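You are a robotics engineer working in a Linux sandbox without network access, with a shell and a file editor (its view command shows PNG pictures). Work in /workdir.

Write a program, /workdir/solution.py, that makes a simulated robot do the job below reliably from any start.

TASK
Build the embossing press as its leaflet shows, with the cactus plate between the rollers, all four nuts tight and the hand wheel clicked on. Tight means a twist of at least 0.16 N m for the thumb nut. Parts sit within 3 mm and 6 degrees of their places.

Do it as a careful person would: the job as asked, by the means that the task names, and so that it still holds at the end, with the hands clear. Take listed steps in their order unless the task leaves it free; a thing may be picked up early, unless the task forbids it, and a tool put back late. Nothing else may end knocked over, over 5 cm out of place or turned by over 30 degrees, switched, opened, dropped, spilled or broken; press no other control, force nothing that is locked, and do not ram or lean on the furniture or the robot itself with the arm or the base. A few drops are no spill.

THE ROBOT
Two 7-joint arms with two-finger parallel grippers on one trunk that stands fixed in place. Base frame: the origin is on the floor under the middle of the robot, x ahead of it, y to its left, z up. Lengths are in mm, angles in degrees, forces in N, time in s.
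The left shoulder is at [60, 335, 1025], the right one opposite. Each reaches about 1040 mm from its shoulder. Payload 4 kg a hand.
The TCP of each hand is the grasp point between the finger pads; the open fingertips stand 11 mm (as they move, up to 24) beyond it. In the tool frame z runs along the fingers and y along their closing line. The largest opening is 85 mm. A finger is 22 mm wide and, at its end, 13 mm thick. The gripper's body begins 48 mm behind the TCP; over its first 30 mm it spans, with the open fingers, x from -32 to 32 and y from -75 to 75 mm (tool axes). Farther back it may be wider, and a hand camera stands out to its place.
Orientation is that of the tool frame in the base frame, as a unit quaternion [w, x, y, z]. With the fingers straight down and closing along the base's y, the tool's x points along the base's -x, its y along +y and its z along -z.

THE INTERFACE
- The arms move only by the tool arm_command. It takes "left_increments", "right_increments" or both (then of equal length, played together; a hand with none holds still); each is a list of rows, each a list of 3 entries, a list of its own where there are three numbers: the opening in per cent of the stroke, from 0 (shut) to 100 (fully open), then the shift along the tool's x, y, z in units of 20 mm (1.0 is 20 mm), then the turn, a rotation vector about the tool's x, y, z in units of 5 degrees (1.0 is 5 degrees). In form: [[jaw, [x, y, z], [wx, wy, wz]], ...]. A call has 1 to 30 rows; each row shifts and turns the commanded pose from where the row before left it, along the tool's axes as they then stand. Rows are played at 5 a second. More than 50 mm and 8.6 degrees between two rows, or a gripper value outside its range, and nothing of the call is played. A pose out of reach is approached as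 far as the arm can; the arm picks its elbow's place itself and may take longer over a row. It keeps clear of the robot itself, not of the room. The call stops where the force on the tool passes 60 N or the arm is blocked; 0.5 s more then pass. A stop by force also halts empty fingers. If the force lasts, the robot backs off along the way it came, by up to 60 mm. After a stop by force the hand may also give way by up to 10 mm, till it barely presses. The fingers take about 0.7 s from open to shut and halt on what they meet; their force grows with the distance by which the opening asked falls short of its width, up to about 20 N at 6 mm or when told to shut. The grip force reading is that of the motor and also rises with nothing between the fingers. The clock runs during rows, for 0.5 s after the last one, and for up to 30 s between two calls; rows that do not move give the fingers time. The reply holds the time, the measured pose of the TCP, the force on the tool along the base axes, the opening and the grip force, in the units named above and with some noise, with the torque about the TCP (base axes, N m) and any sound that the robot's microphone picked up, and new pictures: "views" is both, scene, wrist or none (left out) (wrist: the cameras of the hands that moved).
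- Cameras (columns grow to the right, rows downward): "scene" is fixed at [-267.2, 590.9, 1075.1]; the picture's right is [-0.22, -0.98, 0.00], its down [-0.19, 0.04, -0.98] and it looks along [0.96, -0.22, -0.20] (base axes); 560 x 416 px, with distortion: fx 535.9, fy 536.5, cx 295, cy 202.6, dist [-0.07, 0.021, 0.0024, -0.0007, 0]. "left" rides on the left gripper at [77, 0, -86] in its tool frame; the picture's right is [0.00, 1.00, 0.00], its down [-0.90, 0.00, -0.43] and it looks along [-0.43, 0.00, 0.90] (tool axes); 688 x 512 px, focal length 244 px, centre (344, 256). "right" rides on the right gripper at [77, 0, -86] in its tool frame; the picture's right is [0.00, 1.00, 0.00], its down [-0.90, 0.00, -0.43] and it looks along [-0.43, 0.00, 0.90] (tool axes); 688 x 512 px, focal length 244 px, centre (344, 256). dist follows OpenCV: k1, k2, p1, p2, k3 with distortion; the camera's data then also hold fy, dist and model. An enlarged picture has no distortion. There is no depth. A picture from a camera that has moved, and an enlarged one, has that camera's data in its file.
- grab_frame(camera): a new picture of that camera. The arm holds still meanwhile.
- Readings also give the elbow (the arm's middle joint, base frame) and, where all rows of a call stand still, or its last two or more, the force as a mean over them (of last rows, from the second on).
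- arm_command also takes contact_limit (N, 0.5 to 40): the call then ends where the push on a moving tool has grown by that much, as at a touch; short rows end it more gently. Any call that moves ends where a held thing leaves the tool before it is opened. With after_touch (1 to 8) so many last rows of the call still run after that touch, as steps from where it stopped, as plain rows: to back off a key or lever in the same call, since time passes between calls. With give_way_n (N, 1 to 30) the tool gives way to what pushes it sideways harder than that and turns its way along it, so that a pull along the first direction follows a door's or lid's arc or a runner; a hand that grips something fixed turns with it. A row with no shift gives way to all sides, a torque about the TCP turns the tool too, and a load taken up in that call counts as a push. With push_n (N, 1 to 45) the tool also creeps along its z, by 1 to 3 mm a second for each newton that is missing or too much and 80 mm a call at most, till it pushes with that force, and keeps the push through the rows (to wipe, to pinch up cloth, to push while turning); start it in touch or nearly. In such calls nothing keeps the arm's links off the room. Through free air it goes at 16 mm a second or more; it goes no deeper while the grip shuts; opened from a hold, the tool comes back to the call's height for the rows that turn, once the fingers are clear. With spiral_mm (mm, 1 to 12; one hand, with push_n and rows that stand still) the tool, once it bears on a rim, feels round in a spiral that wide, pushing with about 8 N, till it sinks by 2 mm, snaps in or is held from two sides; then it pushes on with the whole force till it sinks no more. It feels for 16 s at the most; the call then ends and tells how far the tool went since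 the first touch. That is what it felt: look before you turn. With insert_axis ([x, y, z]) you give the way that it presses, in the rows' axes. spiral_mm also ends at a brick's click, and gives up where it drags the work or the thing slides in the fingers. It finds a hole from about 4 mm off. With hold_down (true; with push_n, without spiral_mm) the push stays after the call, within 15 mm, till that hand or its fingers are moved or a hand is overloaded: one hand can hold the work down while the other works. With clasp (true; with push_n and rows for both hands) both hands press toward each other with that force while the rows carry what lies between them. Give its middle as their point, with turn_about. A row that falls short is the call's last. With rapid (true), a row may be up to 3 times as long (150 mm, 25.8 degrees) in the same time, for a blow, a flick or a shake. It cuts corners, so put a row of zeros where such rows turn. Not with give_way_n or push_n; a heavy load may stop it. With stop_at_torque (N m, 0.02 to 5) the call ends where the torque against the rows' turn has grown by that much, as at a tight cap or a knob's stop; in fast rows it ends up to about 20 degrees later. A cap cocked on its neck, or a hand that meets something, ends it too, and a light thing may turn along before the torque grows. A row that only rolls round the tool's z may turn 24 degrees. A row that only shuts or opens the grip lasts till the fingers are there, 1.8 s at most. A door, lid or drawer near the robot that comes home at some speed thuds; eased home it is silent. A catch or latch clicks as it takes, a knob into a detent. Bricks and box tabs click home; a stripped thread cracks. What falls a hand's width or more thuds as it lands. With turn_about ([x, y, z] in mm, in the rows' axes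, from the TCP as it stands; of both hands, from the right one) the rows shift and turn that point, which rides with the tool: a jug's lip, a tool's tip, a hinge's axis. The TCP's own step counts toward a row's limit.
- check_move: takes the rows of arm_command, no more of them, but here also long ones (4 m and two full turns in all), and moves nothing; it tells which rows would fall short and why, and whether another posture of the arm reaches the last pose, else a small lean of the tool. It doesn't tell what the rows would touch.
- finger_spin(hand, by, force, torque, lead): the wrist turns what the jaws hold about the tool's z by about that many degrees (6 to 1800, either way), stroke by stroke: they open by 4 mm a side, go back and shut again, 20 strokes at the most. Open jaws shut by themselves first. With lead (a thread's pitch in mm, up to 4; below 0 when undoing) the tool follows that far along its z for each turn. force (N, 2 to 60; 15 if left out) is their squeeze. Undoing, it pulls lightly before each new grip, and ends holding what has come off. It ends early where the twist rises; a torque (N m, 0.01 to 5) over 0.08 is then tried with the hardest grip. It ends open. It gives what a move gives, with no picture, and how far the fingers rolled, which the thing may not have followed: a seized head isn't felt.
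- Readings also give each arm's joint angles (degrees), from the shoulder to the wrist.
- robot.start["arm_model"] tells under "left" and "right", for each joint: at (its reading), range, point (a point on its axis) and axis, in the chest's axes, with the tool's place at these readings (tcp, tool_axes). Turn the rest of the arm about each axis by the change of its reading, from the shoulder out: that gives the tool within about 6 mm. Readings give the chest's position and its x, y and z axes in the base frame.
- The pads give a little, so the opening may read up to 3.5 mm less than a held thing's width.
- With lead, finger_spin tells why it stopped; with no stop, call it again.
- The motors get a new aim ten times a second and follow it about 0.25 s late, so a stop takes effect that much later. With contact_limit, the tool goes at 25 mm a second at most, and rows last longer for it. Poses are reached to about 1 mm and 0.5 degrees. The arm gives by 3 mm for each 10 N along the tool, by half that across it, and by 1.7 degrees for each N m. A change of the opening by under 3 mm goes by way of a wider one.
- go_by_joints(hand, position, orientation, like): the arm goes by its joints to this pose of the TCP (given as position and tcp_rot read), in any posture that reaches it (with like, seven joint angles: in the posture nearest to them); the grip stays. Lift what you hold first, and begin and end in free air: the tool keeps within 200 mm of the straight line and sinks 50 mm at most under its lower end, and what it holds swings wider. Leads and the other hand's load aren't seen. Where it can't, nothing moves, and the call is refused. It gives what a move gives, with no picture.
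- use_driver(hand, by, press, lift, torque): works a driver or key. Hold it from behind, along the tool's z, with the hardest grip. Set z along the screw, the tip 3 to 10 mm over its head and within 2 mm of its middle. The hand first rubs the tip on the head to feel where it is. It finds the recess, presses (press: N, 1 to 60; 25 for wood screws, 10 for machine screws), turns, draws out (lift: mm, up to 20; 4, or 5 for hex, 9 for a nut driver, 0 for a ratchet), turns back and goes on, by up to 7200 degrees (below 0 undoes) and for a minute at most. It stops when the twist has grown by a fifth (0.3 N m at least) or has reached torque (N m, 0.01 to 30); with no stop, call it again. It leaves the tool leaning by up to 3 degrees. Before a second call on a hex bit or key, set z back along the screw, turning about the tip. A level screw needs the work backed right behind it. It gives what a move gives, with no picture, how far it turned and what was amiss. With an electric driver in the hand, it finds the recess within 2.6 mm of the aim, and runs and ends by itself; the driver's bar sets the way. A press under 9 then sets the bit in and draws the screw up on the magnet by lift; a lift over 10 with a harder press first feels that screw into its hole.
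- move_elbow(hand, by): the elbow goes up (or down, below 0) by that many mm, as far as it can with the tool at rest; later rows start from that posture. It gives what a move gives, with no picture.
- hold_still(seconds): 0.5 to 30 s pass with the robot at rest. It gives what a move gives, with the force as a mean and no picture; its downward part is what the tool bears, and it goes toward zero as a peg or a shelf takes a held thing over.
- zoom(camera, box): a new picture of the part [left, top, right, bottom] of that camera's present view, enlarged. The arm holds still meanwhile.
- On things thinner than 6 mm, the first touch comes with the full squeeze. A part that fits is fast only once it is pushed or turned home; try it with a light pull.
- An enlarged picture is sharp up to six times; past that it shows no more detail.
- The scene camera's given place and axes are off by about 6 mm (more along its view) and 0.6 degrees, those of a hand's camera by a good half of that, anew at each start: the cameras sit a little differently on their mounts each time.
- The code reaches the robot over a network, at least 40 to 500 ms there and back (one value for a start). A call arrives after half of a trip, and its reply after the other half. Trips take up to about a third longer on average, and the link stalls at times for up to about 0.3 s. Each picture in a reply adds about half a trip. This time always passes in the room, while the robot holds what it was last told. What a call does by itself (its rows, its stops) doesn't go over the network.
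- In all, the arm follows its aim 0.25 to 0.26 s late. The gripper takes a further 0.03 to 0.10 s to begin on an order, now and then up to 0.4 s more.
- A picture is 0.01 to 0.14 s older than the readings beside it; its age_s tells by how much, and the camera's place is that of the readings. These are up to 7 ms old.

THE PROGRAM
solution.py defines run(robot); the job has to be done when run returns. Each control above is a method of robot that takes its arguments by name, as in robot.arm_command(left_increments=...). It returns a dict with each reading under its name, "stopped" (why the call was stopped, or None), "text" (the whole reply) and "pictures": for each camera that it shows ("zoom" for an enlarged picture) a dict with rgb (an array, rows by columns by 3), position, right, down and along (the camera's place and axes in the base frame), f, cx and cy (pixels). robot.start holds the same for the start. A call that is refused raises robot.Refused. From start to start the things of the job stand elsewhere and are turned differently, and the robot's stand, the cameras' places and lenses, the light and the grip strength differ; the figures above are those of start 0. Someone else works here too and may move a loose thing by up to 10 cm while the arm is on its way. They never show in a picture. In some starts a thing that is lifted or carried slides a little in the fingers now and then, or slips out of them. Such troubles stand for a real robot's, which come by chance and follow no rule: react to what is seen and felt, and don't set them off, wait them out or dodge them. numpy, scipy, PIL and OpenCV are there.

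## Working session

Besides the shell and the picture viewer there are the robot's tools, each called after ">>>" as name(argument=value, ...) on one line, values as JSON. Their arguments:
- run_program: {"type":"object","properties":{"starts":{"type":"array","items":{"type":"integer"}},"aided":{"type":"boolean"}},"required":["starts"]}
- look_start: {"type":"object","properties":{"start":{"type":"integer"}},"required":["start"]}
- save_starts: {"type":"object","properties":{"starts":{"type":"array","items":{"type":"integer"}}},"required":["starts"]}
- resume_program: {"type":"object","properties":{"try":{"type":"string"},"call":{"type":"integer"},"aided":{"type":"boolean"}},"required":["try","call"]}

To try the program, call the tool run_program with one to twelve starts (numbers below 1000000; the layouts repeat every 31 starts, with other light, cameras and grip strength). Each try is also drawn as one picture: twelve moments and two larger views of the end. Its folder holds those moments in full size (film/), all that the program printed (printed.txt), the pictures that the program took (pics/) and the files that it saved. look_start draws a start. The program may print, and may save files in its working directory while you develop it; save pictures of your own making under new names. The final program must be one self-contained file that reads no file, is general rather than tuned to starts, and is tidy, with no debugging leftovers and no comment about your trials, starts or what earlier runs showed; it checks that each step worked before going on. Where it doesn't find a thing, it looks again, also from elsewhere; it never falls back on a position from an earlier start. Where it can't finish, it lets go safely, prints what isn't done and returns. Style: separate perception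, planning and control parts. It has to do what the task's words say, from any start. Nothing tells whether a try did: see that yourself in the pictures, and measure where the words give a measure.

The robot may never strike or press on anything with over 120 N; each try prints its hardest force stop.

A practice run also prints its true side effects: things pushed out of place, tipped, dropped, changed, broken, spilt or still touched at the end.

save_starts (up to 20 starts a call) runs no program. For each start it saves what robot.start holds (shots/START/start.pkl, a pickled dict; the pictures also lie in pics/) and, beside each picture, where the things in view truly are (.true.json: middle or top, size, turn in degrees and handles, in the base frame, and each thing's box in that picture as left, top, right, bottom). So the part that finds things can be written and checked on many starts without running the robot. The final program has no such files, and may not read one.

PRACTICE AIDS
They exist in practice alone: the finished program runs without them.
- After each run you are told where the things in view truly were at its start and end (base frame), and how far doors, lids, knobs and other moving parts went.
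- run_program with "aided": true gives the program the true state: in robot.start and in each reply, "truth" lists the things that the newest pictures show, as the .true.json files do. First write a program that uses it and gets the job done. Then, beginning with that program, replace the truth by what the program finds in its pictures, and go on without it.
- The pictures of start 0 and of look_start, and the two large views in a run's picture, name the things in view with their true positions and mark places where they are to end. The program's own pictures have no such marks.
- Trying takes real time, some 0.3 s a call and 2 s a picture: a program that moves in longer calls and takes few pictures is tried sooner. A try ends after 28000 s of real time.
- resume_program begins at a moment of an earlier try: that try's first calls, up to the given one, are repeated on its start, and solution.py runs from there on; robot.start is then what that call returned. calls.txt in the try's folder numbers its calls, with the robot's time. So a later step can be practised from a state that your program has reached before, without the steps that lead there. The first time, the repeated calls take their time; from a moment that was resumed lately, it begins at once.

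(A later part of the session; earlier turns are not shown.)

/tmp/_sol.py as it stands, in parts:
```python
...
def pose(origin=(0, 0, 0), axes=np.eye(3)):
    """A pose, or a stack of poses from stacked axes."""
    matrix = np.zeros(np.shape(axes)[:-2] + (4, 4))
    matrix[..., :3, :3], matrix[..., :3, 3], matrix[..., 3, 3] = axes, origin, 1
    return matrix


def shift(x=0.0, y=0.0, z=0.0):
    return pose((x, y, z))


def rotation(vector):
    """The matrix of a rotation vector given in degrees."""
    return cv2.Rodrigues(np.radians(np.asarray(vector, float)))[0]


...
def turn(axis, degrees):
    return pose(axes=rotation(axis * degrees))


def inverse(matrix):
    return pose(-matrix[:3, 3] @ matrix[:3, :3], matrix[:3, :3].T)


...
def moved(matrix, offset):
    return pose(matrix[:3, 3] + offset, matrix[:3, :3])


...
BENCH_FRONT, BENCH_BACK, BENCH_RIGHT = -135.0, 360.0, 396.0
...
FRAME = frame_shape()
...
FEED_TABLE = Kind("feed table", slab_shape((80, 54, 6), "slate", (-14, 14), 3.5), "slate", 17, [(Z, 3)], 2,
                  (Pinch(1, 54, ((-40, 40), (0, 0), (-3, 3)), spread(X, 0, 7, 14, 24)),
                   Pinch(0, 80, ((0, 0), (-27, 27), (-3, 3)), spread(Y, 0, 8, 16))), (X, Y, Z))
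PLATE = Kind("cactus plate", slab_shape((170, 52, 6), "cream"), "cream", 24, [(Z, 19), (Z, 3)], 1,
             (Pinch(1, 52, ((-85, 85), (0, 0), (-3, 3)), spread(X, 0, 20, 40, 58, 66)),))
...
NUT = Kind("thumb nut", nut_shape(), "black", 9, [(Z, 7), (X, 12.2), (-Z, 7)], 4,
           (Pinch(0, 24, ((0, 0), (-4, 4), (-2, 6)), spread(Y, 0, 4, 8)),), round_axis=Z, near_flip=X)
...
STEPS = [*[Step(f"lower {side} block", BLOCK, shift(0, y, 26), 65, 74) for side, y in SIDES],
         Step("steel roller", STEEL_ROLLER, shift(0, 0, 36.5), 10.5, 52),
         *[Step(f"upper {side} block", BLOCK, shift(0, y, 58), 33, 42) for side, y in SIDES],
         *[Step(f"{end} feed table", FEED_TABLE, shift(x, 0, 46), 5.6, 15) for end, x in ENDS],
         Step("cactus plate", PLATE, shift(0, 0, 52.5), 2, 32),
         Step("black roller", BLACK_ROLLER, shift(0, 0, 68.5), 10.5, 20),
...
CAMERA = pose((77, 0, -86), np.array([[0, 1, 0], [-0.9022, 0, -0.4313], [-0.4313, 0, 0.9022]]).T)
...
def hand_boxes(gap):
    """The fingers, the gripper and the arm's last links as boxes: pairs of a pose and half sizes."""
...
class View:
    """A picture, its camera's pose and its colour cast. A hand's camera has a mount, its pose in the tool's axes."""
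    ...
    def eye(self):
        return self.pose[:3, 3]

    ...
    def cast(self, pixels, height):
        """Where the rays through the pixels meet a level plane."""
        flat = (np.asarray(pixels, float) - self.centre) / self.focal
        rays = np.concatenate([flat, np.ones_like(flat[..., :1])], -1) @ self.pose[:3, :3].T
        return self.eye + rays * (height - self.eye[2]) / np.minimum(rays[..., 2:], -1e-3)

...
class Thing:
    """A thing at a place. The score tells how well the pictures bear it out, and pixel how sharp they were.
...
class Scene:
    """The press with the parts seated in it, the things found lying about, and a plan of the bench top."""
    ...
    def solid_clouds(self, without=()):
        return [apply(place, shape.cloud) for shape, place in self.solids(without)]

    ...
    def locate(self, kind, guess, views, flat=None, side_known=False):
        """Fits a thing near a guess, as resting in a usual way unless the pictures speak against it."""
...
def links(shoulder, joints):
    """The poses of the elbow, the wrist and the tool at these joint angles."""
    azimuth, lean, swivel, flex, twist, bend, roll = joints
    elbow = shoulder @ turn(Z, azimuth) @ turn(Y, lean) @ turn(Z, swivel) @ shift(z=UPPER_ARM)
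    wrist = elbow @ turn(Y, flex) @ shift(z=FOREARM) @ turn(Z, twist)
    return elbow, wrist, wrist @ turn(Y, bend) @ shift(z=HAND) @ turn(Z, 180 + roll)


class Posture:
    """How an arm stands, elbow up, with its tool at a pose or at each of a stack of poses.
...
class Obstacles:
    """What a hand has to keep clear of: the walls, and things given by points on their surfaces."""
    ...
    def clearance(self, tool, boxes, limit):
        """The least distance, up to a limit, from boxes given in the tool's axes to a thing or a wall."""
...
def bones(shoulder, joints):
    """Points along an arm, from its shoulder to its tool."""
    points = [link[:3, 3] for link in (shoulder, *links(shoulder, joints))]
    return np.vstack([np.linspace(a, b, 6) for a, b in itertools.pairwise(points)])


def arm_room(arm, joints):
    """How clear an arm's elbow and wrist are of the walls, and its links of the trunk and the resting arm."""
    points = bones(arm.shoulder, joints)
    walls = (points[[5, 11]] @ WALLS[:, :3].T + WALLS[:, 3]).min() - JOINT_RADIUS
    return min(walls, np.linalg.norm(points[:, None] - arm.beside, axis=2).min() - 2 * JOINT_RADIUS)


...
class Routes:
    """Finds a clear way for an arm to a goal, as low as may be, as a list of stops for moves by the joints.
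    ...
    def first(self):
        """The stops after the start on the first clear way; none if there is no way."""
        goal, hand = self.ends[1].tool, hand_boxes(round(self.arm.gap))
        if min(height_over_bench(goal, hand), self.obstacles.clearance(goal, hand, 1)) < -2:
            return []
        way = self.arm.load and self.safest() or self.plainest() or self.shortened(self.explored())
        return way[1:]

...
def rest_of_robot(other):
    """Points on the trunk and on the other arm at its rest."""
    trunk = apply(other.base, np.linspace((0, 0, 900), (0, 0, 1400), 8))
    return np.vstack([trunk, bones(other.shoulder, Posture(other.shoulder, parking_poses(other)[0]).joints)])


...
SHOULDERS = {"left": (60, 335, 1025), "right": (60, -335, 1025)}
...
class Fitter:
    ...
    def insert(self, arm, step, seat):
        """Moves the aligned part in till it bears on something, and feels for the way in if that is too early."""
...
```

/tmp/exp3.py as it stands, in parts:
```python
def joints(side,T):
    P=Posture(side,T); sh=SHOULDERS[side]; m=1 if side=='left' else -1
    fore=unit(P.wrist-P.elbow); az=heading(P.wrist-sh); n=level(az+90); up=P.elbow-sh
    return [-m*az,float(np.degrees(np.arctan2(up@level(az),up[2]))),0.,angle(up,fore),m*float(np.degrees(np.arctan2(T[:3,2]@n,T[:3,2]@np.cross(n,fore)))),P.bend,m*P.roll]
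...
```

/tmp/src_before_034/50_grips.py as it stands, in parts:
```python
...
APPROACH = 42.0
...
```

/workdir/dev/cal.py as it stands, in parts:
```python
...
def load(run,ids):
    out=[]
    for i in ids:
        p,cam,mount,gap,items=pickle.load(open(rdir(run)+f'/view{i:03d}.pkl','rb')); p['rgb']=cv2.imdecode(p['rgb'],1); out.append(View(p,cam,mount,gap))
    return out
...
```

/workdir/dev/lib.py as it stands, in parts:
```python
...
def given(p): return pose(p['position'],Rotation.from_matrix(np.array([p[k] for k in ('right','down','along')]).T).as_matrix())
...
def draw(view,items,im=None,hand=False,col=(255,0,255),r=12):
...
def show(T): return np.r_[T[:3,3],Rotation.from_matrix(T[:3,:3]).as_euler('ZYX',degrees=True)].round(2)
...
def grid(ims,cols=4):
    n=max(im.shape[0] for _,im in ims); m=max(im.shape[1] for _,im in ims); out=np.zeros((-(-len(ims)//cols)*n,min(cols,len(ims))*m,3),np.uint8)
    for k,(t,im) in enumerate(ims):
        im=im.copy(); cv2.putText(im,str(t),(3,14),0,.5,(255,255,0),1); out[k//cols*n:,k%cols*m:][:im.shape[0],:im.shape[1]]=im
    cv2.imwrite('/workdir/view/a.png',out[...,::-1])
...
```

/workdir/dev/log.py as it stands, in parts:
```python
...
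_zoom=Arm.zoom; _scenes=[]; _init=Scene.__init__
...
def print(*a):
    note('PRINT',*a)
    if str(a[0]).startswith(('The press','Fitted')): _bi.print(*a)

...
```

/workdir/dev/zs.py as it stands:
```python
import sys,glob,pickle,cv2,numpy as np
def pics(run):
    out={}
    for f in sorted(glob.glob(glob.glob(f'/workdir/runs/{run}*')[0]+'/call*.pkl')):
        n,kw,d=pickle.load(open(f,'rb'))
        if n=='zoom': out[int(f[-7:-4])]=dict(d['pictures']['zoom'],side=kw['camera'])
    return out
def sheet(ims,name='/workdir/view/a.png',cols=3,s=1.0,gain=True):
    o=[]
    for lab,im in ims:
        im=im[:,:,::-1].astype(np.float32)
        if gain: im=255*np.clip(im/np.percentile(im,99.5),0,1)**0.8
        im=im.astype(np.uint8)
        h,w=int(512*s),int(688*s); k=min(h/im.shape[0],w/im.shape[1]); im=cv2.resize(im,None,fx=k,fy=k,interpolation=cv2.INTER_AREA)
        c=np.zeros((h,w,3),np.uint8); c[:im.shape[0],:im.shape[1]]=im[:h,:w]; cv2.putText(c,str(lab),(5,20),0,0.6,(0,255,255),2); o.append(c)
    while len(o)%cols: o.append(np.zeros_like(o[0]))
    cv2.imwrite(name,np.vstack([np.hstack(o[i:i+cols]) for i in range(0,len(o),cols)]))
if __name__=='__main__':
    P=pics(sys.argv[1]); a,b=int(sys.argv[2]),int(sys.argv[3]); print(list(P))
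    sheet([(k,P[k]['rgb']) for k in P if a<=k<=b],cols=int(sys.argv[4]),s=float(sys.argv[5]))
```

```bash
cd /workdir; export OMP_NUM_THREADS=1 OPENBLAS_NUM_THREADS=1; cat > /tmp/p5.py <<'EOF'
import sys; sys.path.insert(0,'/workdir/dev')
from lib import *
F=pose((520,378.5,740),rotation(-45*Z))
ims=[]
items=[(FRAME,np.eye(4))]+[(s.kind.shape,s.seat) for s in STEPS if s.kind in (PLATE,FEED_TABLE)]
for n in (735,757,767,769,772,789,791,810,824):
    p=json.load(open(f'/workdir/runs/034_start232/pics/{n}_zoom.json')); p['rgb']=cv2.imread(f'/workdir/runs/034_start232/pics/{n}_zoom.png')[...,::-1].copy()
    v=View(p,inverse(F)@given(p)); ims.append((n,cv2.resize(draw(v,items,r=20),(516,384),interpolation=cv2.INTER_AREA)))
    if n==789: print(v.cast(np.array([(30.,178),(430,0)]),6))
    if n==791: print(v.cast(np.array([(88.,430),(0,215),(330,512)]),6))
grid(ims,3); print(BENCH_FRONT)
EOF
python3 /tmp/p5.py
```

```text
[[134.79 -84.41   6.  ]
 [117.28  -1.24   6.  ]]
[[ 88.04 -45.34   6.  ]
 [ 94.24  -1.88   6.  ]
 [137.51 -70.25   6.  ]]
-135.0
```

View /workdir/view/a.png

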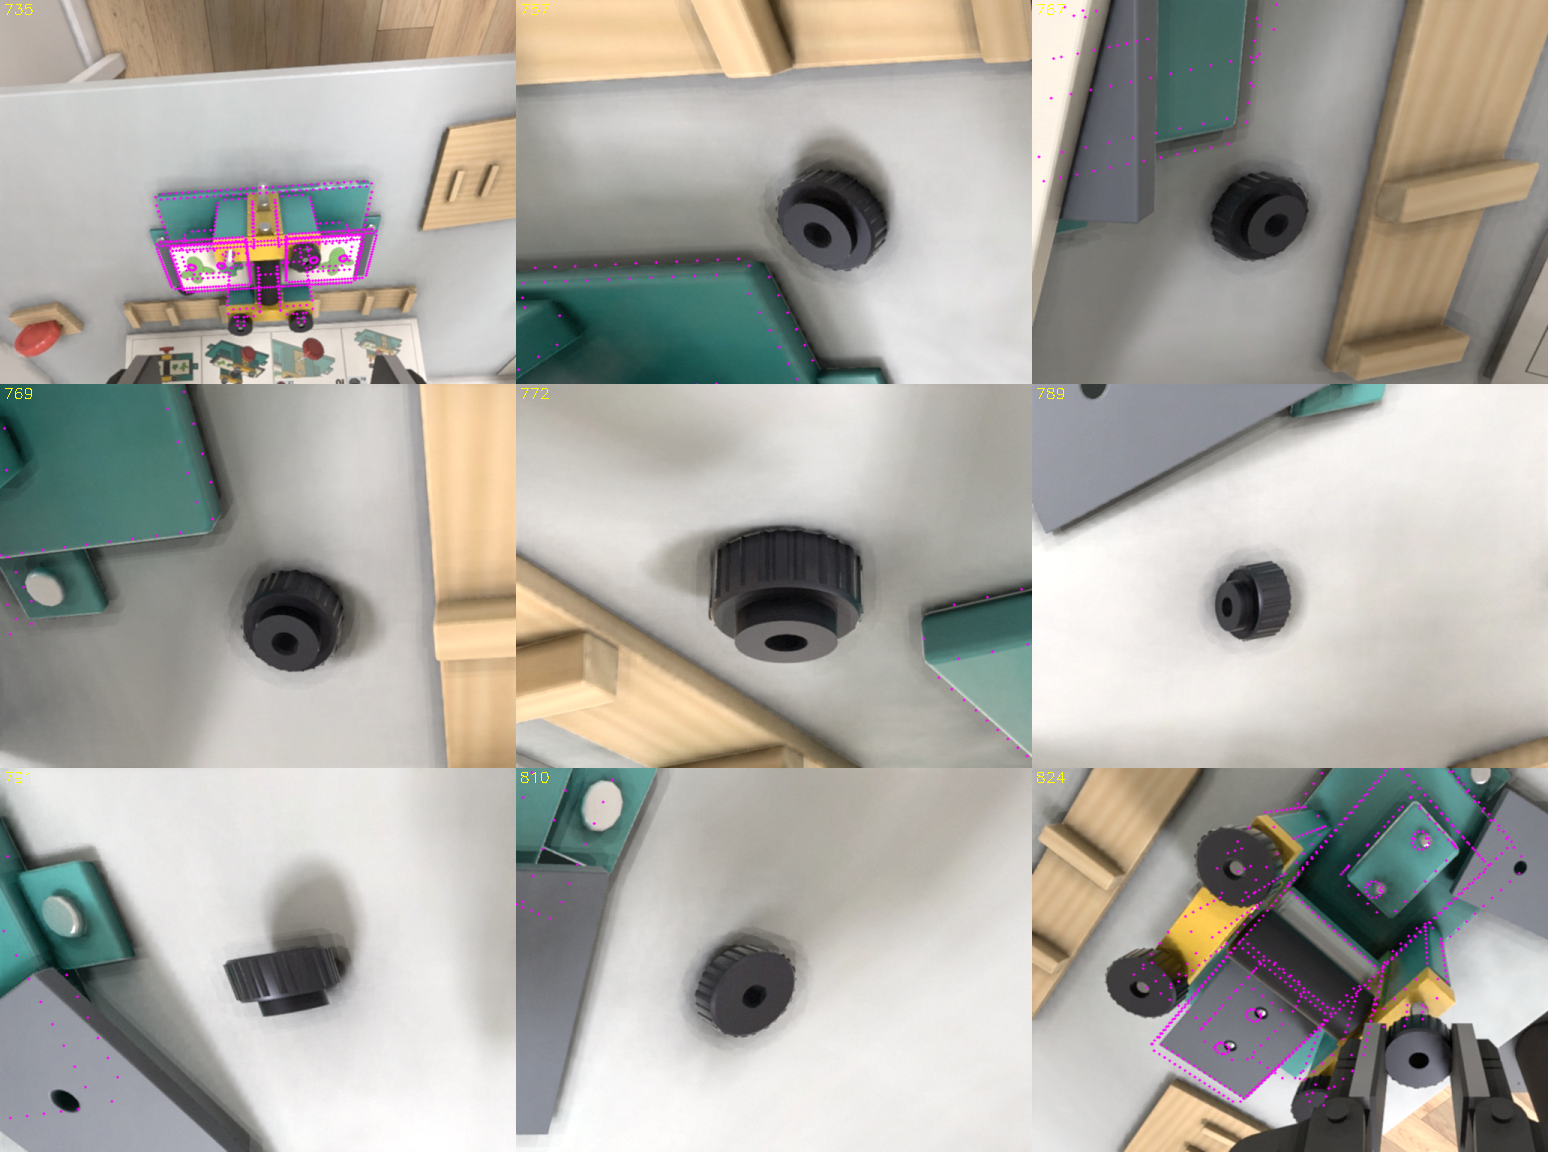

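```bash
cd /workdir; export OMP_NUM_THREADS=1 OPENBLAS_NUM_THREADS=1; cat > /tmp/p6.py <<'EOF'
import sys; sys.path.insert(0,'/workdir/dev')
from lib import *
F=pose((520,378.5,740),rotation(-45*Z))
ims=[];V={}
items=[(FRAME,np.eye(4))]+[(s.kind.shape,s.seat) for s in STEPS if s.kind in (PLATE,FEED_TABLE)]
for n in (747,749,757,759,761,767,769):
    p=json.load(open(f'/workdir/runs/034_start232/pics/{n}_zoom.json')); p['rgb']=cv2.imread(f'/workdir/runs/034_start232/pics/{n}_zoom.png')[...,::-1].copy()
    V[n]=v=View(p,inverse(F)@given(p))
    if n in (747,759,761,767): ims.append((n,draw(v,items,r=20)))
    print(n,v.eye.round(0),v.cast(np.array([344.,290]),7).round(1))
v=V[767]
for z in (30,49,70,90): print(z,v.cast(np.array([(140.,297),(145,0),(40,292),(0,430),(85,0)]),z).round(0).tolist())
grid(ims,2)
sc=Scene()
for s in STEPS[:-2]: sc.seated[s]=Thing(s.kind,s.seat)
ob=Obstacles([t.cloud for t in sc.seated.values()])
T=V[761].pose@inverse(CAMERA); print(APPROACH)
for d in range(0,61,10): print(d,(T@shift(z=d))[:3,3].round(0),[round(ob.clearance(T@shift(z=d),hand_boxes(g),60),1) for g in (24,30,40,60,85)])
EOF
python3 /tmp/p6.py; sed -n 1,215p src/50_grips.py
```

```text
747 [ 19.  21. 139.] [114.   66.4   7. ]
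749 [161.  36. 155.] [88.5 71.2  7. ]
757 [210. 109. 139.] [114.8  63.8   7. ]
759 [127. 157. 138.] [124.6  64.    7. ]
761 [179.  15. 179.] [131.3  57.5   7. ]
767 [ 80. -24. 137.] [129.8  66.7   7. ]
769 [ 44. 109. 138.] [120.1  56.3   7. ]
30 [[115.0, 15.0, 30.0], [74.0, 16.0, 30.0], [111.0, -3.0, 30.0], [135.0, -12.0, 30.0], [72.0, 7.0, 30.0]]
49 [[109.0, 8.0, 49.0], [75.0, 9.0, 49.0], [105.0, -6.0, 49.0], [125.0, -14.0, 49.0], [74.0, 2.0, 49.0]]
70 [[102.0, 0.0, 70.0], [76.0, 1.0, 70.0], [99.0, -11.0, 70.0], [114.0, -17.0, 70.0], [75.0, -4.0, 70.0]]
90 [[95.0, -7.0, 90.0], [77.0, -6.0, 90.0], [94.0, -15.0, 90.0], [104.0, -19.0, 90.0], [77.0, -10.0, 90.0]]
42.0
0 [161.  29.  66.] [31.5, 30.0, 27.9, 24.8, 23.8]
10 [155.  34.  60.] [24.4, 22.4, 20.0, 16.9, 15.9]
20 [149.  40.  54.] [19.9, 17.1, 13.0, 8.9, 7.9]
30 [143.  45.  48.] [19.1, 16.1, 11.1, 1.5, 0.4]
40 [137.  51.  42.] [12.5, 12.5, 11.1, 1.1, -3.2]
50 [132.  56.  36.] [4.9, 4.9, 4.9, 1.1, -3.6]
60 [126.  62.  30.] [-2.1, -2.1, -2.1, -3.1, -4.1]


# ======================================================================================
# Planning: grips and transfers
# ======================================================================================

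APPROACH = 42.0
BENCH_GAP = 0.5
FIRM_AREA = 55


@dataclass
class Grips:
    """All grips on a kind of thing: the tool's pose in the thing's axes, the width held, a cost, whether
    the pads cover enough of it to push it home, and which grip is the shallowest from the same way."""
    tools: np.ndarray
    widths: np.ndarray
    costs: np.ndarray
    firm: np.ndarray
    shallowest: np.ndarray


def approaches(kind, pinch):
    """Yields the distinct ways to come at a pair of faces, as the tool's axes at a point between them."""
    axis, met = np.eye(3)[pinch.axis], set()
    half_turns = [same for same in kind.symmetries if np.allclose(same @ same, np.eye(4))
                  and np.allclose(abs(same), np.eye(4))]
    for degrees, sign, offset in itertools.product(np.arange(0, 360, 7.5), SIGNS, pinch.offsets):
        fingers = rotation(degrees * axis) @ np.roll(axis, 1)
        way = pose(offset, np.array([np.cross(sign * axis, fingers), sign * axis, fingers]).T)
        key = min(tuple((same @ way).round(3).flat) for same in half_turns)
        if key not in met:
            met.add(key)
            yield way


@functools.cache
def grips_on(kind):
    """A grip costs more the less of the faces the pads cover and the farther they are from the middle."""
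    found = []
    for pinch in kind.pinches:
        face = np.array(list(itertools.product(*[np.arange(low + 0.5, high) if high > low else [0.0]
                                                 for low, high in pinch.spans])))
        ample = min(len(face), 22 * min(high - low for low, high in pinch.spans if high > low), 330)
        for way in approaches(kind, pinch):
            across, _, along = apply(inverse(way), face).T
            body = apply(inverse(way), kind.shape.cloud)
            deepest = body[abs(body[:, 0]) < 34, 2].min() + fingertip(pinch.width) + 44
            first = len(found)
            for bite in np.arange(pinch.least_bite, min(deepest, 12.5)):
                pad = (abs(across) < 11) & (along < bite) & (along > bite - 36)
                if pad.sum() >= 16 and (pad & (abs(across) < 9) & (along < bite - 1.5)).sum() >= 8:
                    firm = pad.sum() >= min(FIRM_AREA, 0.6 * ample)
                    cost = (12 * max(0, np.log(ample / pad.sum())) + 0.5 * abs(face[pad].mean(0) @ way[:3, 0])
                            + 0.05 * abs(bite - 5) + 15 * (pinch is not kind.pinches[0]) + 15 * (not firm))
                    found.append((way @ shift(z=bite - fingertip(pinch.width)), pinch.width, cost, firm, first))
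    return Grips(*(np.array(column) for column in zip(*found)))


def clear_of_bench(tools, widths):
    """For a stack of tool poses, whether the hand stays above the bench while it holds these widths and lets go."""
    clear = np.zeros(len(tools), bool)
    for width in set(widths):
        own = widths == width
        for boxes, gap in ((hand_boxes(width)[:10], BENCH_GAP), (hand_boxes(width)[10:], 8),
                           (hand_boxes(min(width + 9, FULL_GAP))[:10], BENCH_GAP)):
            own[own] = height_over_bench(tools[own], boxes) > gap
        clear |= own
    return clear


@dataclass
class Stance:
    """A hand at a thing: the tool's pose, the opening with which it comes or goes, and a cost.

    The open hand goes in farther by the lead, where its fingertips have to be at their full depth early.
    """
    tool: np.ndarray
    opening: float
    cost: float
    lead: float = 0.0


class Stances:
    """For each grip on a thing at a place, how well an arm can stand there with it.

    The hand takes the thing up from there along the way out, or leaves it there after bringing it in.
    A thing that lies askew to the place, to be turned by the shutting fingers, is given as points.
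    """

    def __init__(self, arm, kind, place, obstacles, way_out=LIFT * Z, allowed=True, grips=None, spinning=False,
                 askew=None):
        self.arm, self.grips, self.way_out = arm, grips or grips_on(kind), way_out
        self.spinning, self.askew = spinning, askew is not None and Obstacles([askew])
        self.places = kind.squared(place) @ kind.symmetries
        self.obstacles = obstacles.near(place[:3, 3], 330)
        self.known, self.open_ways = {}, {}
        downward = -self.grips.tools[:, :3, 2] @ self.places[:, 2, :3].T
        grips, places = np.nonzero((downward > (0.998 if spinning else 0.42)) & np.reshape(allowed, (-1, 1)))
        tools = self.places[places] @ self.grips.tools[grips]
        clear = clear_of_bench(tools, self.grips.widths[grips])
        tools, grips, places = tools[clear], grips[clear], places[clear]
        self.above_bench = np.isin(np.arange(len(downward)), grips)
        posture = Posture(arm.shoulder, tools)
        spare = np.min([posture.spare, Posture(arm.shoulder, pose(way_out) @ tools).spare,
                        Posture(arm.shoulder, tools @ shift(z=-APPROACH)).spare + 2], 0)
        cost = (0.5 * angle(tools[:, :3, 2], -Z) + 1.5 * np.maximum(0, 8 - spare)
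                + abs(posture.roll) / (6 if spinning else 40))
        for miss in arm.misses:
            nearness = np.exp(-np.square(tools[:, :3, 3] - miss[:3, 3]).sum(1) / 25 ** 2)
            cost += 30 * nearness * (abs(tools[:, :3, 1] @ miss[:3, 1]) > 0.97)
        self.costs = np.full(downward.shape, np.inf)
        self.costs[grips, places] = np.where(spare > 0, cost, np.inf)
        self.least = self.costs.min(1)

    def room(self, stance, width, limit):
        """The least clearance of the hand at the thing, on its way out with it and on its way without."""
        tool, opening = stance.tool, stance.opening
        checks = [(tool @ shift(z=stance.lead), opening), (tool, width)]
        checks += [(tool @ shift(z=-APPROACH * share), opening) for share in (0.3, 0.65, 1)]
        checks += [(moved(tool, self.way_out * share), width) for share in (0.3, 0.65, 1)]
        checks += [(tool @ turn(Z, a), opening) for a in range(30, 360, 30) if self.spinning]
        for place, gap in checks:
            limit = self.obstacles.clearance(place, hand_boxes(gap), limit)
            if limit < 1:
                break
        return limit

    def straddling(self, tool, width, cost):
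        """The narrowest stance, if any, in which the askew thing passes between the pads.

        The more of their width bears on it, the better they turn it. Between opposite corners it would jam.
        """
        points = apply(inverse(tool), self.askew.points)
        points = points[(points[:, 2] < fingertip(width) - 2) & (abs(points[:, 0]) < 11)]
        across, sideways, _ = points.T
        if len(points) and np.ptp(across) > 7 and np.ptp(sideways) > width - 3:
            corners = points[sideways > sideways.max() - 0.5].mean(0) - points[sideways < sideways.min() + 0.5].mean(0)
            if corners[1] > width + 2 and angle(corners, Y) < 12:
                return []
            for opening in np.minimum(width + np.array([12, 20, 28, 40, 52, 64]), FULL_GAP):
                lead, boxes = fingertip(width) - fingertip(opening), hand_boxes(opening)
                entry = tool @ shift(z=lead)
                if self.askew.clearance(entry, boxes, 3) >= 3 and height_over_bench(entry, boxes) > 0:
                    return [Stance(tool, opening, cost + 26 - np.ptp(across), lead)]
        return []

    def stance(self, tool, width, cost):
        """The stance at a tool pose with the opening that serves best, or None if the hand has no room."""
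        square = [Stance(tool, min(width + spare, FULL_GAP), cost + penalty) for spare, penalty in ((9, 4), (16, 0))]
        found = []
        for stance in self.straddling(tool, width, cost) if self.askew else square:
            room = self.room(stance, width, 5.0)
            if room < 1 or arm_room(self.arm, Posture(self.arm.shoulder, tool).joints) < 15:
                break
            found.append(replace(stance, cost=stance.cost + 3 * (5 - room)))
        return cheapest(found)

    def is_open(self, grip, k):
        """Whether the hand has room for the shallowest grip that comes the same way as this one."""
        grip = self.grips.shallowest[grip]
        if (grip, k) not in self.open_ways:
            boxes = hand_boxes(min(self.grips.widths[grip] + 9, FULL_GAP))
            self.open_ways[grip, k] = self.obstacles.clearance(self.places[k] @ self.grips.tools[grip], boxes, 1) > 0
        return self.open_ways[grip, k]

    def best(self, grip):
        """The best clear stance with one of the grips, or None."""
        if grip not in self.known:
            found = None
            for k in self.costs[grip].argsort()[:14]:
                if self.costs[grip, k] < (found.cost if found else np.inf) and self.is_open(grip, k):
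                    tool = self.places[k] @ self.grips.tools[grip]
                    found = cheapest([found, self.stance(tool, self.grips.widths[grip], self.costs[grip, k])])
            self.known[grip] = found
        return self.known[grip]

    def usable(self, allowed, most=80):
        """Which of the allowed grips have a clear stance, as far as the cheapest ones go."""
        usable, costs = np.zeros(len(self.least), bool), np.where(allowed, self.grips.costs + self.least, np.inf)
        for grip in costs.argsort()[:1500]:
            if usable.sum() == most or np.isinf(costs[grip]):
                break
            usable[grip] = self.best(grip) is not None
        return usable

    @property
    def allow_firm_grip(self):
        return self.usable(self.grips.firm, 1).any()


def cheapest(options):
    return min(filter(None, options), key=lambda option: option.cost, default=None)


def first_of(options):
    return next(filter(None, options), None)


@dataclass
class Transfer:
    """How an arm takes a thing from one place to another. hold is the thing's pose in the tool's axes."""
    arm: object
    hold: np.ndarray
    width: float
    take: Stance
    lift: np.ndarray
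    leave: Stance
    firm: bool
    cost: float

    @property
    def place(self):
        return self.leave.tool @ self.hold
```

View /workdir/view/a.png

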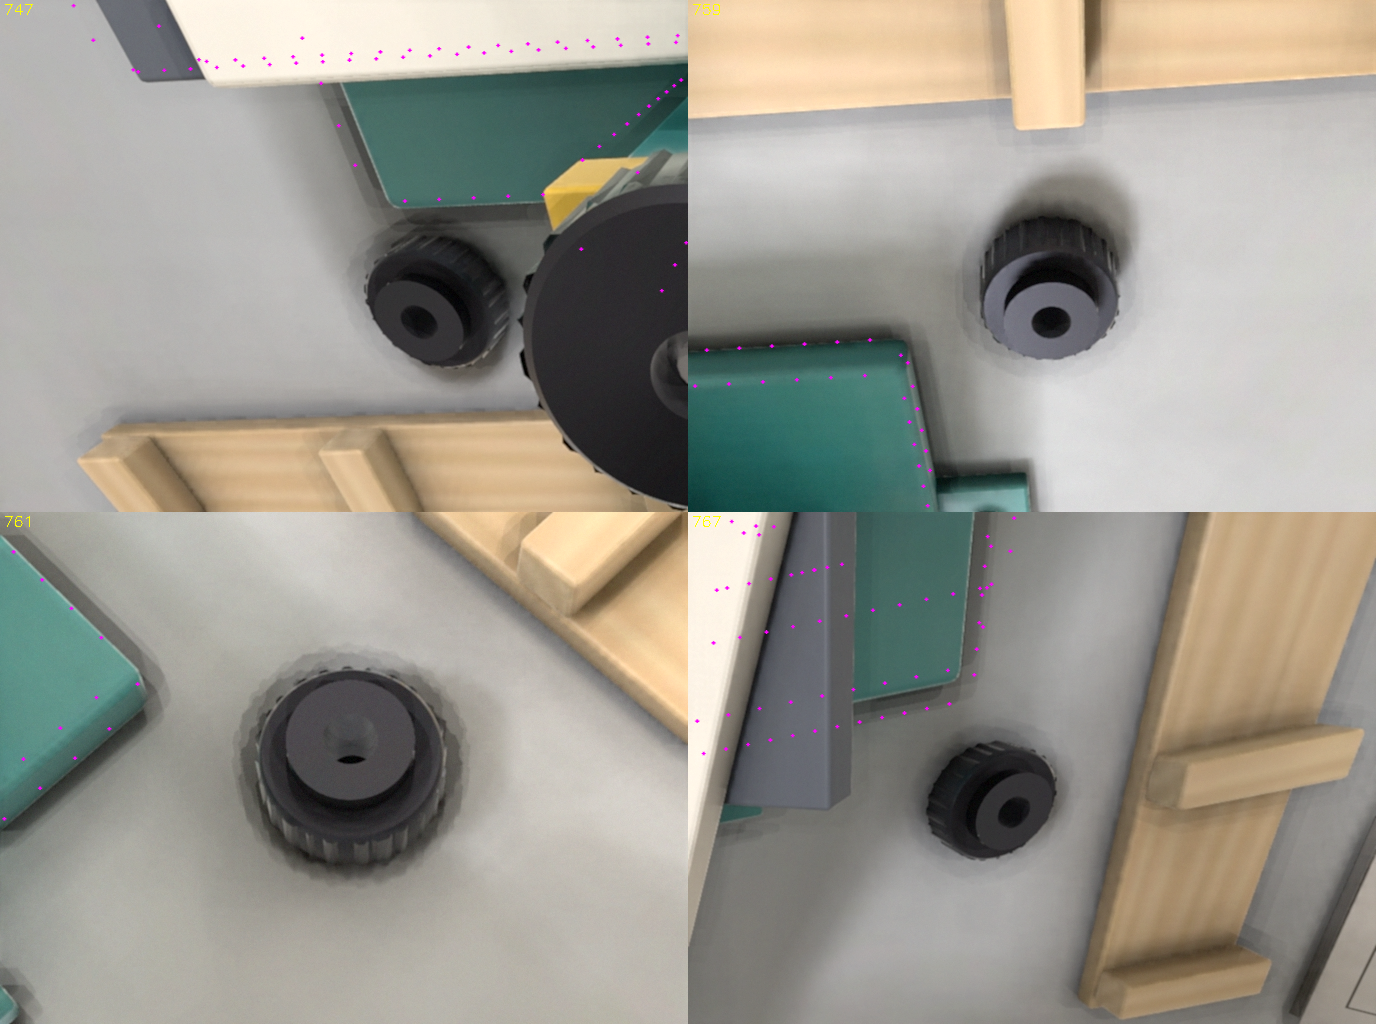

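```bash
cd /workdir; export OMP_NUM_THREADS=1 OPENBLAS_NUM_THREADS=1; cat > /tmp/p7.py <<'EOF'
import sys; sys.path.insert(0,'/workdir/dev')
from lib import *
import lib
F=pose((520,378.5,740),rotation(-45*Z)); base=inverse(F); sh=base@pose(SHOULDERS['left'])
V={};T={}
for n in (747,749,757,759,761,767,769,772):
    p=json.load(open(f'/workdir/runs/034_start232/pics/{n}_zoom.json')); p['rgb']=cv2.imread(f'/workdir/runs/034_start232/pics/{n}_zoom.png')[...,::-1].copy()
    V[n]=View(p,inverse(F)@given(p)); T[n]=V[n].pose@inverse(CAMERA); print(n,T[n][:3,3].round(0),Posture(sh,T[n]).joints.round(0))
sc=Scene()
for s in STEPS[:-2]: sc.seated[s]=Thing(s.kind,s.seat)
ob=Obstacles([t.cloud for s,t in sc.seated.items() if s.kind in (PLATE,FEED_TABLE)])
for a,b in ((747,749),(757,759),(759,761),(761,767)):
    ja,jb=Posture(sh,T[a]).joints,Posture(sh,T[b]).joints; print(a,b)
    for name,f in (('even',lambda s:s),('roll late',lambda s:np.r_[[min(1,3*s)]*6,s]),('roll early',lambda s:np.r_[[s]*6,min(1,3*s)])):
        print('  ',name,[round(ob.clearance(links(sh,ja+f(s)*(jb-ja))[2],hand_boxes(85),60)) for s in np.linspace(0,1,25)])
    print('   z',[round(links(sh,ja+s*(jb-ja))[2][2,3]) for s in np.linspace(0,1,13)])
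for vs in ((757,759),(767,769),(747,749)):
  for g in (pose((120,63,7)),pose((120,63,7))@turn(X,180)):
    if vs[0]==747: g=moved(g,np.array([-30,5,0]))
    t=sc.locate(NUT,g,[V[n] for n in vs]); print(vs,show(t.place),round(t.score,2))
EOF
python3 /tmp/p7.py; sed -n 686,707p runs/034_start232/calls.txt | tr '\n' ';'; sed -n 215,471p src/50_grips.py
```

```text
747 [ 24. 115.  72.] [  7.  43.   0.  92.  12.  35. 136.]
749 [171. 121.  78.] [  2.  53.   0.  66.  -3.  51. 137.]
757 [205.  15.  72.] [ -4.  63.   0.  47.  -9.  80. -44.]
759 [123.  53.  88.] [  7.  63.   0.  47. -14.  88. -32.]
761 [161.  29.  66.] [ -26.   73.    0.   48.   45.   91. -129.]
767 [164. -32.  58.] [ -10.   45.    0.   89.   -0.   40. -134.]
769 [141.  75.  86.] [  11.   55.    0.   64.  -26.   66. -101.]
772 [161.  44.  61.] [-19.  71.   0.  40.  30.  92.  50.]
747 749
   even [60, 60, 60, 60, 60, 60, 60, 60, 60, 60, 60, 60, 60, 60, 60, 60, 60, 60, 60, 60, 60, 60, 60, 60, 60]
   roll late [60, 60, 60, 60, 60, 60, 60, 60, 60, 60, 60, 60, 60, 60, 60, 60, 60, 60, 60, 60, 60, 60, 60, 60, 60]
   roll early [60, 60, 60, 60, 60, 60, 60, 60, 60, 60, 60, 60, 60, 60, 60, 60, 60, 60, 60, 60, 60, 60, 60, 60, 60]
   z [72, 72, 72, 72, 73, 73, 74, 74, 75, 75, 76, 77, 78]
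757 759
   even [53, 50, 47, 44, 41, 38, 36, 33, 31, 29, 28, 27, 25, 25, 24, 24, 24, 23, 23, 23, 24, 25, 26, 28, 29]
   roll late [53, 44, 35, 29, 26, 24, 23, 25, 28, 28, 28, 28, 28, 28, 28, 28, 29, 29, 29, 29, 29, 29, 29, 29, 29]
   roll early [53, 50, 47, 44, 41, 38, 36, 33, 31, 29, 28, 26, 25, 24, 24, 24, 23, 23, 23, 23, 24, 25, 26, 28, 29]
   z [72, 73, 74, 75, 76, 78, 79, 80, 81, 83, 84, 86, 88]
759 761
   even [29, 22, 17, 12, 8, 4, 1, -1, -2, -2, -3, -3, -4, -4, -3, -4, -4, -4, -4, -1, -1, 3, 9, 16, 24]
   roll late [29, 12, 2, -1, -1, 2, 9, 23, 12, 15, 18, 22, 26, 30, 34, 32, 30, 28, 26, 25, 24, 23, 23, 24, 24]
   roll early [29, 22, 17, 12, 10, 8, 4, 0, 0, -3, -3, -4, -4, -4, -4, -4, -4, -4, -4, -4, -2, 3, 9, 16, 24]
   z [88, 74, 63, 54, 48, 43, 41, 41, 42, 46, 51, 58, 66]
761 767
   even [24, 20, 16, 12, 9, 9, 11, 10, 12, 16, 20, 24, 27, 31, 34, 38, 42, 45, 47, 49, 51, 53, 56, 58, 60]
   roll late [24, 12, 10, 14, 26, 36, 47, 53, 60, 60, 60, 60, 60, 60, 60, 60, 60, 60, 60, 60, 60, 60, 60, 60, 60]
   roll early [24, 20, 16, 12, 10, 11, 12, 13, 16, 19, 23, 26, 30, 33, 36, 40, 43, 46, 48, 50, 51, 54, 56, 58, 60]
   z [66, 55, 46, 39, 33, 30, 28, 29, 31, 35, 41, 49, 58]
(757, 759) [128.05  64.63  11.94  -0.67 -51.23   2.33] 0.35
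(757, 759) [126.59  63.41  10.95   3.31 -11.48 158.54] 0.5
(767, 769) [121.72  61.91  10.6    5.9   -7.61 -46.07] 0.4
(767, 769) [123.42  63.81   7.02   1.57  -0.04  -0.13] 0.36
(747, 749) [93.77 67.5   8.85 -0.38 -8.19 12.9 ] 0.46
(747, 749) [93.51 67.43  7.03 -0.31 -0.04  0.07] 0.42
686 2031.8 s go_by_joints;687 2031.9 s zoom;688 2034.1 s go_by_joints;689 2034.2 s zoom;690 2063.6 s arm_command;691 2072.0 s go_by_joints;692 2075.9 s arm_command;693 2078.5 s arm_command;694 2079.9 s arm_command;695 2081.8 s arm_command;696 2084.2 s go_by_joints;697 2084.3 s zoom;698 2085.9 s go_by_joints;699 2086.0 s zoom;700 2095.7 s go_by_joints;701 2095.8 s zoom;702 2097.5 s arm_command;703 2098.7 s arm_command;704 2100.2 s arm_command;705 2102.6 s arm_command;706 2106.1 s go_by_joints;707 2106.2 s zoom;

def plan_transfer(takes, leaves, bound=np.inf):
    """The best transfer by a grip that serves at both places and costs less than the bound, or None."""
    grips, best = takes.grips, None
    least = grips.costs + takes.least + leaves.least
    for tried, grip in enumerate(least.argsort()[:900]):
        if least[grip] >= bound - 2 or best and tried > 120:
            break
        take = takes.best(grip)
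        leave = take and leaves.best(grip)
        if leave and grips.costs[grip] + take.cost + leave.cost < bound:
            bound = grips.costs[grip] + take.cost + leave.cost
            best = Transfer(takes.arm, inverse(grips.tools[grip]), grips.widths[grip], take, takes.way_out, leave,
                            grips.firm[grip], bound)
    return best


@dataclass
class Load:
    """A thing in the hand: its pose in the tool's axes, the width held and the opening that frees it."""
    kind: Kind
    hold: np.ndarray
    width: float
    opening: float

    @property
    def grips(self):
        return Grips(inverse(self.hold)[None], np.array([self.width]), np.zeros(1), np.ones(1, bool), np.zeros(1, int))


def places_on(spot, kind, up, obstacles):
    """Poses in which a thing lies on a spot with one of its axes up, and clear of other things."""
    for degrees in range(0, 360, 360 if kind.round_axis is not None and kind.round_axis @ up else 30):
        axes = rotation(degrees * Z) @ upright(up)
        place = pose(spot - kind.lowest(pose(axes=axes)) * Z, axes)
        if obstacles.clearance(place, [held_box(kind, np.eye(4))], 3) > 2:
            yield place


@dataclass
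class Drag:
    """How an arm sets its shut fingertips on a thing, at a pose of the tool, and draws it along a way."""
    arm: object
    tool: np.ndarray
    way: np.ndarray
    cost: float


@functools.cache
def touches():
    """Tool poses in which the shut fingertips bear on a level face at the origin."""
    leans = [0 * Z] + [tilt * level(a) for tilt in (15, 30, 45) for a in range(0, 360, 30)]
    axes = np.array([rotation(lean) @ pointing(-Z, level(a)) for lean in leans for a in range(0, 360, 30)])
    tips = np.clip(-4 * axes[:, 2], -1, 1) * (11, 8, 0) + fingertip(0) * Z
    return pose(-np.einsum("ijk,ik->ij", axes, tips), axes)


def open_ways(thing, obstacles):
    """The level moves that a thing can make over the bench without meeting more than it already touches."""
    def room(way):
        return obstacles.clearance(moved(thing.place, way), [held_box(thing.kind, np.eye(4))], 3)

    enough = room(0 * Z) - 1
    for direction in map(level, range(0, 360, 15)):
        for distance in range(10, 100, 10):
            x, y, _ = thing.position + distance * direction
            if room(distance * direction) < enough or y < BENCH_FRONT + 40 or x < min(thing.position[0], -380):
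                break
            if distance % 30 == 0:
                yield distance * direction


def drawing_touches(thing, way):
    """Tool poses that bear on a thing at its middle, or at a point that leads along a way."""
    tools, cloud = [], thing.cloud
    for point in apply(thing.place, thing.kind.pinches[0].offsets):
        ahead = (point - thing.position) * [1, 1, 0]
        if length(ahead) < 5 or angle(unit(ahead), unit(way)) < 50:
            point[2] = cloud[np.linalg.norm((cloud - point)[:, :2], axis=1) < 7, 2].max()
            tools.append(pose(point) @ touches())
    return np.vstack(tools)


def plan_drag(arm, tools, way, obstacles):
    """The best drag along a way from one of the tool poses, or None."""
    def room(tool):
        checks = [(moved(tool, share * way), 0) for share in (0, 0.33, 0.67, 1)]
        checks += [(moved(tool, LIFT * Z), 0), (moved(tool, way + LIFT * Z), FULL_GAP)]
        return min(obstacles.clearance(place, hand_boxes(gap), 6) for place, gap in checks)

    postures = [Posture(arm.shoulder, pose(offset) @ tools) for offset in (0 * Z, LIFT * Z, way, way + LIFT * Z)]
    spare = np.min([posture.spare for posture in postures], 0)
    costs = 0.5 * angle(tools[:, :3, 2], -Z) + 1.5 * np.maximum(0, 8 - spare) + abs(postures[0].roll) / 40
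    usable = np.nonzero((spare > 0) & (height_over_bench(tools, hand_boxes(0)) > 2))[0]
    for k in usable[costs[usable].argsort()][:600]:
        if obstacles.clearance(tools[k], hand_boxes(0), 3) > 2 and room(tools[k]) > 2:
            if min(arm_room(arm, posture.joints[k]) for posture in postures) > 15:
                return Drag(arm, tools[k], way, costs[k])
    return None


class Planner:
    """Chooses which thing is to be moved next for a step, and how. The first of the arms builds the press."""

    # Where the fingers would meet the bench before the thing does, it is let go so far above it.
    CLEARANCES = (0, 4, 9)
    # Where a thing can't be gripped squarely, the fingers shut on it rolled and turned by one of these.
    SKEWS = [(roll, yaw) for rolls in ((0, 8, -8), (14, -14), (21, -21)) for size in (0, 15, 30, 45)
             for roll in rolls for yaw in sorted({size, -size})][1:]

    def __init__(self, scene, arms):
        self.scene, self.arms = scene, arms

    def obstacles(self, without=()):
        return Obstacles(self.scene.clouds(without))

    def choose(self, kind):
        """The loose thing of a kind that is to be tried first."""
        return min(self.scene.all(kind), key=lambda thing: (
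            1000 * thing.failures + self.arms[0].distance(thing.position) - 300 * thing.score))

    def hindrance(self, step, thing):
        """A loose part that lies on a step's part or on the press, or that keeps the hand from the seat; or None."""
        others = self.scene.loose_parts(but=thing)
        on_press = [other for other in others if other.score > Scene.GOOD and all(abs(other.position[:2]) < (90, 55))]
        above = [other for other in others if other.lies_on(thing)] or on_press
        if above or self.seats(step, thing).allow_firm_grip:
            return max(above, key=lambda other: other.position[2], default=None)
        return first_of(other for other in self.neighbours(Thing(step.kind, step.seat), 90) if other is not thing)

    def neighbours(self, thing, within=25):
        """The loose parts that may be in the way of a hand at the thing, the nearest first."""
        def gap(other):
            return np.linalg.norm(other.cloud - thing.position, axis=1).min() - thing.kind.radius

        return sorted((other for other in self.scene.loose_parts(but=thing) if gap(other) < within), key=gap)

    def spots(self, thing, away_from=None):
        """Free spots for a thing, the handiest first."""
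        def cost(spot):
            point, room = spot
            main, other = (arm.distance(point) for arm in self.arms)
            crowding = 5 * max(0, 150 - length(point - away_from.position), 150 - length(point)) if away_from else 0
            return (2 * max(0, thing.kind.radius + 30 - room) + max(0, main - 660) + 0.3 * max(0, other - 800)
                    + max(0, BENCH_FRONT + 110 - point[1]) + 0.05 * length(point - thing.position) + crowding)

        spots = self.scene.free_spots(min(thing.kind.radius, 45) + 4, [thing])
        return [point for point, _ in sorted(spots, key=cost)[:6]]

    def takes(self, thing):
        """Yields the arms' stances at a thing: the square ones, then those for each of the skews that changes it."""
        obstacles, lift = self.obstacles([thing]), lift_for(thing, Obstacles(self.scene.solid_clouds([thing])))
        yield [Stances(arm, thing.kind, thing.place, obstacles, lift) for arm in self.arms]
        lengthwise = thing.place[:3, np.ptp(thing.kind.shape.corners, axis=0).argmax()]
        for roll, yaw in self.SKEWS:
            place = pose(thing.position, rotation(yaw * Z) @ rotation(roll * lengthwise) @ thing.place[:3, :3])
            levelled = Thing(thing.kind, place).face[2] > thing.face[2]
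            if not thing.is_at(place, 1, 4) and (not roll or levelled or thing.kind is CAP_BAR and abs(roll) < 15):
                yield [Stances(arm, thing.kind, place, obstacles, lift, askew=thing.cloud) for arm in self.arms]

    def seats(self, step, thing):
        """The stances in which a step's part can be brought home."""
        grips, spinning = grips_on(step.kind), step.kind is NUT
        allowed = grips.widths == step.kind.pinches[0].width
        if spinning:
            allowed &= abs(grips.tools[:, :2, 3]).max(1) < 2
        return Stances(self.arms[0], step.kind, step.seat, self.obstacles([thing]), -step.standoff * step.way, allowed,
                       spinning=spinning)

    def fitting(self, kind, up, clearance):
        """The grips with which a thing can be laid down with one of its axes up, as far as the bench goes."""
        nothing = Obstacles([])
        return Stances(self.arms[0], kind, next(places_on(clearance * Z, kind, up, nothing)), nothing).above_bench

    def staging(self, thing, takes, seats=None, away_from=None):
        """A transfer that lays a thing on a free spot, or None.

        Given stances at its seat, it is laid so that it can go on from there with a firm grip. Failing
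        that, it is laid the right way up, or else on a side from which it can be set the right way up.
        """
        kind, obstacles, spots = thing.kind, self.obstacles([thing]), self.spots(thing, away_from)
        sides = dict.fromkeys(map(tuple, [up for up, _ in kind.rests] + list(kind.leans)))
        goals = [(Z, seats)] * bool(seats) + [(np.array(up), None) for up in sides]
        for (up, onward), clearance in itertools.product(goals, self.CLEARANCES):
            fitting, righting = self.fitting(kind, up, clearance), self.fitting(kind, Z, clearance)
            fitting &= (fitting & righting).any()
            usable = [(take, grips) for take in takes for grips in [take.usable(fitting)] if grips.any()]
            if not usable:
                continue
            onward_grips = onward.usable(righting & onward.grips.firm) if onward else righting
            for spot in spots:
                best, places = None, places_on(spot + clearance * Z, kind, up, obstacles)
                for (take, grips), place in itertools.product(usable, places):
                    leaves = Stances(take.arm, kind, place, obstacles, allowed=grips)
                    transfer = plan_transfer(take, leaves, best.cost if best else np.inf)
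                    if transfer:
                        retakes = Stances(self.arms[0], kind, kind.settled(place), obstacles, allowed=onward_grips)
                        then = plan_transfer(retakes, onward or retakes)
                        extra = then and then.cost / 2 + 20 * (take.arm is not self.arms[0])
                        best = cheapest([best, then and replace(transfer, cost=transfer.cost + extra)])
                if best:
                    return best
        return None

    def aside(self, thing, away_from):
        """A transfer that takes a thing out of another's way, or None."""
        return first_of(self.staging(thing, takes, away_from=away_from) for takes in self.takes(thing))

    def toward_seat(self, step, thing):
        """A transfer of a step's part and whether it ends in the seat, rather than on the bench; or None and False."""
        seats = self.seats(step, thing)
        for k, takes in enumerate(self.takes(thing)):
            direct = plan_transfer(takes[0], seats) if k == 0 else None
            settled = direct and (direct.firm or not seats.allow_firm_grip)
            staging = None if settled else self.staging(thing, takes, seats)
            if staging or direct:
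                return staging or direct, not staging
        return None, False

    def drag(self, thing):
        """A drag that brings a thing to where it is easy to take hold of, or up onto what it leans on; or None."""
        def effort(way):
            takes = [Stances(arm, thing.kind, moved(thing.place, way), obstacles) for arm in self.arms]
            return 0.2 * length(way) + min((take.grips.costs[grip] + take.best(grip).cost for take in takes
                                            for grip in np.nonzero(take.usable(True, 5))[0]), default=np.inf)

        if thing.kind.lowest(thing.place) > 18:
            return None
        obstacles = self.obstacles([thing])
        rated = [(effort(way), way) for way in open_ways(thing, obstacles.near(thing.position, 250))]
        ways = [way for cost, way in sorted(rated, key=lambda pair: pair[0]) if cost < np.inf]
        if angle(thing.face, Z) > 12:
            ways.append(-28 * unit(thing.face * [1, 1, 0]))
        return first_of(cheapest(plan_drag(arm, drawing_touches(thing, way), way, obstacles) for arm in self.arms)
                        for way in ways)

    def slide(self, step, thing):
        """A transfer that slides a part, which is in the press but has shifted, back to its seat; or None."""
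        arm, obstacles = self.arms[0], self.obstacles([thing])
        return plan_transfer(*(Stances(arm, step.kind, place, obstacles, 0 * Z) for place in (thing.place, step.seat)))

    def spin(self, step, nut):
        """A transfer that goes nowhere, for turning a nut that sits on its stud; or None."""
        stances = self.seats(replace(step, seat=nut.place), nut)
        return plan_transfer(stances, stances)

    def put_down(self, arm):
        """A stance in which an arm can lay what it holds on a free spot, or None."""
        load, obstacles = arm.load, self.obstacles()
        spots = self.spots(Thing(load.kind, arm.aim @ load.hold))
        for (up, _), clearance, spot in itertools.product(load.kind.rests, (*self.CLEARANCES, 15, 22), spots):
            stance = cheapest(Stances(arm, load.kind, place, obstacles, grips=load.grips).best(0)
                              for place in places_on(spot + clearance * Z, load.kind, up, obstacles))
            if stance:
                return stance
        return None
```

```bash
cd /workdir; export OMP_NUM_THREADS=1 OPENBLAS_NUM_THREADS=1; cat > /tmp/p8.py <<'EOF'
import sys; sys.path.insert(0,'/workdir/dev')
from lib import *
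F=pose((520,378.5,740),rotation(-45*Z)); base=inverse(F)
T={}
for n in (759,761,767,769,772):
    p=json.load(open(f'/workdir/runs/034_start232/pics/{n}_zoom.json')); T[n]=inverse(F)@given(p)@inverse(CAMERA)
class FA(Arm):
    def __init__(s,side): s.side=side; s.base=base; s.outward=np.sign(SHOULDERS[side][1]); s.load=None; s.gap=85.; s.misses=[]
arm,other=FA('left'),FA('right'); arm.beside=rest_of_robot(other)
sc=Scene()
for s in STEPS[:-2]: sc.seated[s]=Thing(s.kind,s.seat)
sc.things=[Thing(NUT,pose((125,62,7))@turn(X,180))]
ob=Obstacles(sc.solid_clouds())
print(BENCH_RIGHT,BENCH_BACK)
arm.aim=T[759]; arm.joints=Posture(arm.shoulder,arm.aim).joints
for dz in (0,-8,-16):
    g=moved(T[761],dz*Z); r=Routes(arm,g,ob); j=r.ends[1].joints
    print(dz,'needs',r.needs,'arm room',arm_room(arm,j),'at grip',arm_room(arm,Posture(arm.shoulder,g@shift(z=42)).joints),'wrist',bones(arm.shoulder,j)[11].round(0),'things',ob.clearance(g,arm.boxes,40), Obstacles([]).clearance(g,arm.boxes,99))
    print('   ',[show(s.tool)[:3].tolist() for s in r.first()])
EOF
python3 /tmp/p8.py
```

```text
396.0 360.0
0 needs [13.5, np.float64(-13.427365977829027)] arm room -11.927365977829027 at grip 12.653283434070318 wrist [ 342. -140.  251.] things 23.830468439625637 31.595679168639933
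    [[160.79, 28.95, 65.57]]
-8 needs [13.5, np.float64(-13.4273659778288)] arm room -11.9273659778288 at grip 12.653283434070431 wrist [ 342. -140.  243.] things 20.181845139922668 31.595679168639933
    [[160.79, 28.95, 57.57]]
-16 needs [13.5, np.float64(-13.427365977829027)] arm room -11.927365977829027 at grip 12.653283434070374 wrist [ 342. -140.  235.] things 16.541100246446597 31.595679168639933
    [[160.79, 28.95, 49.57]]
```

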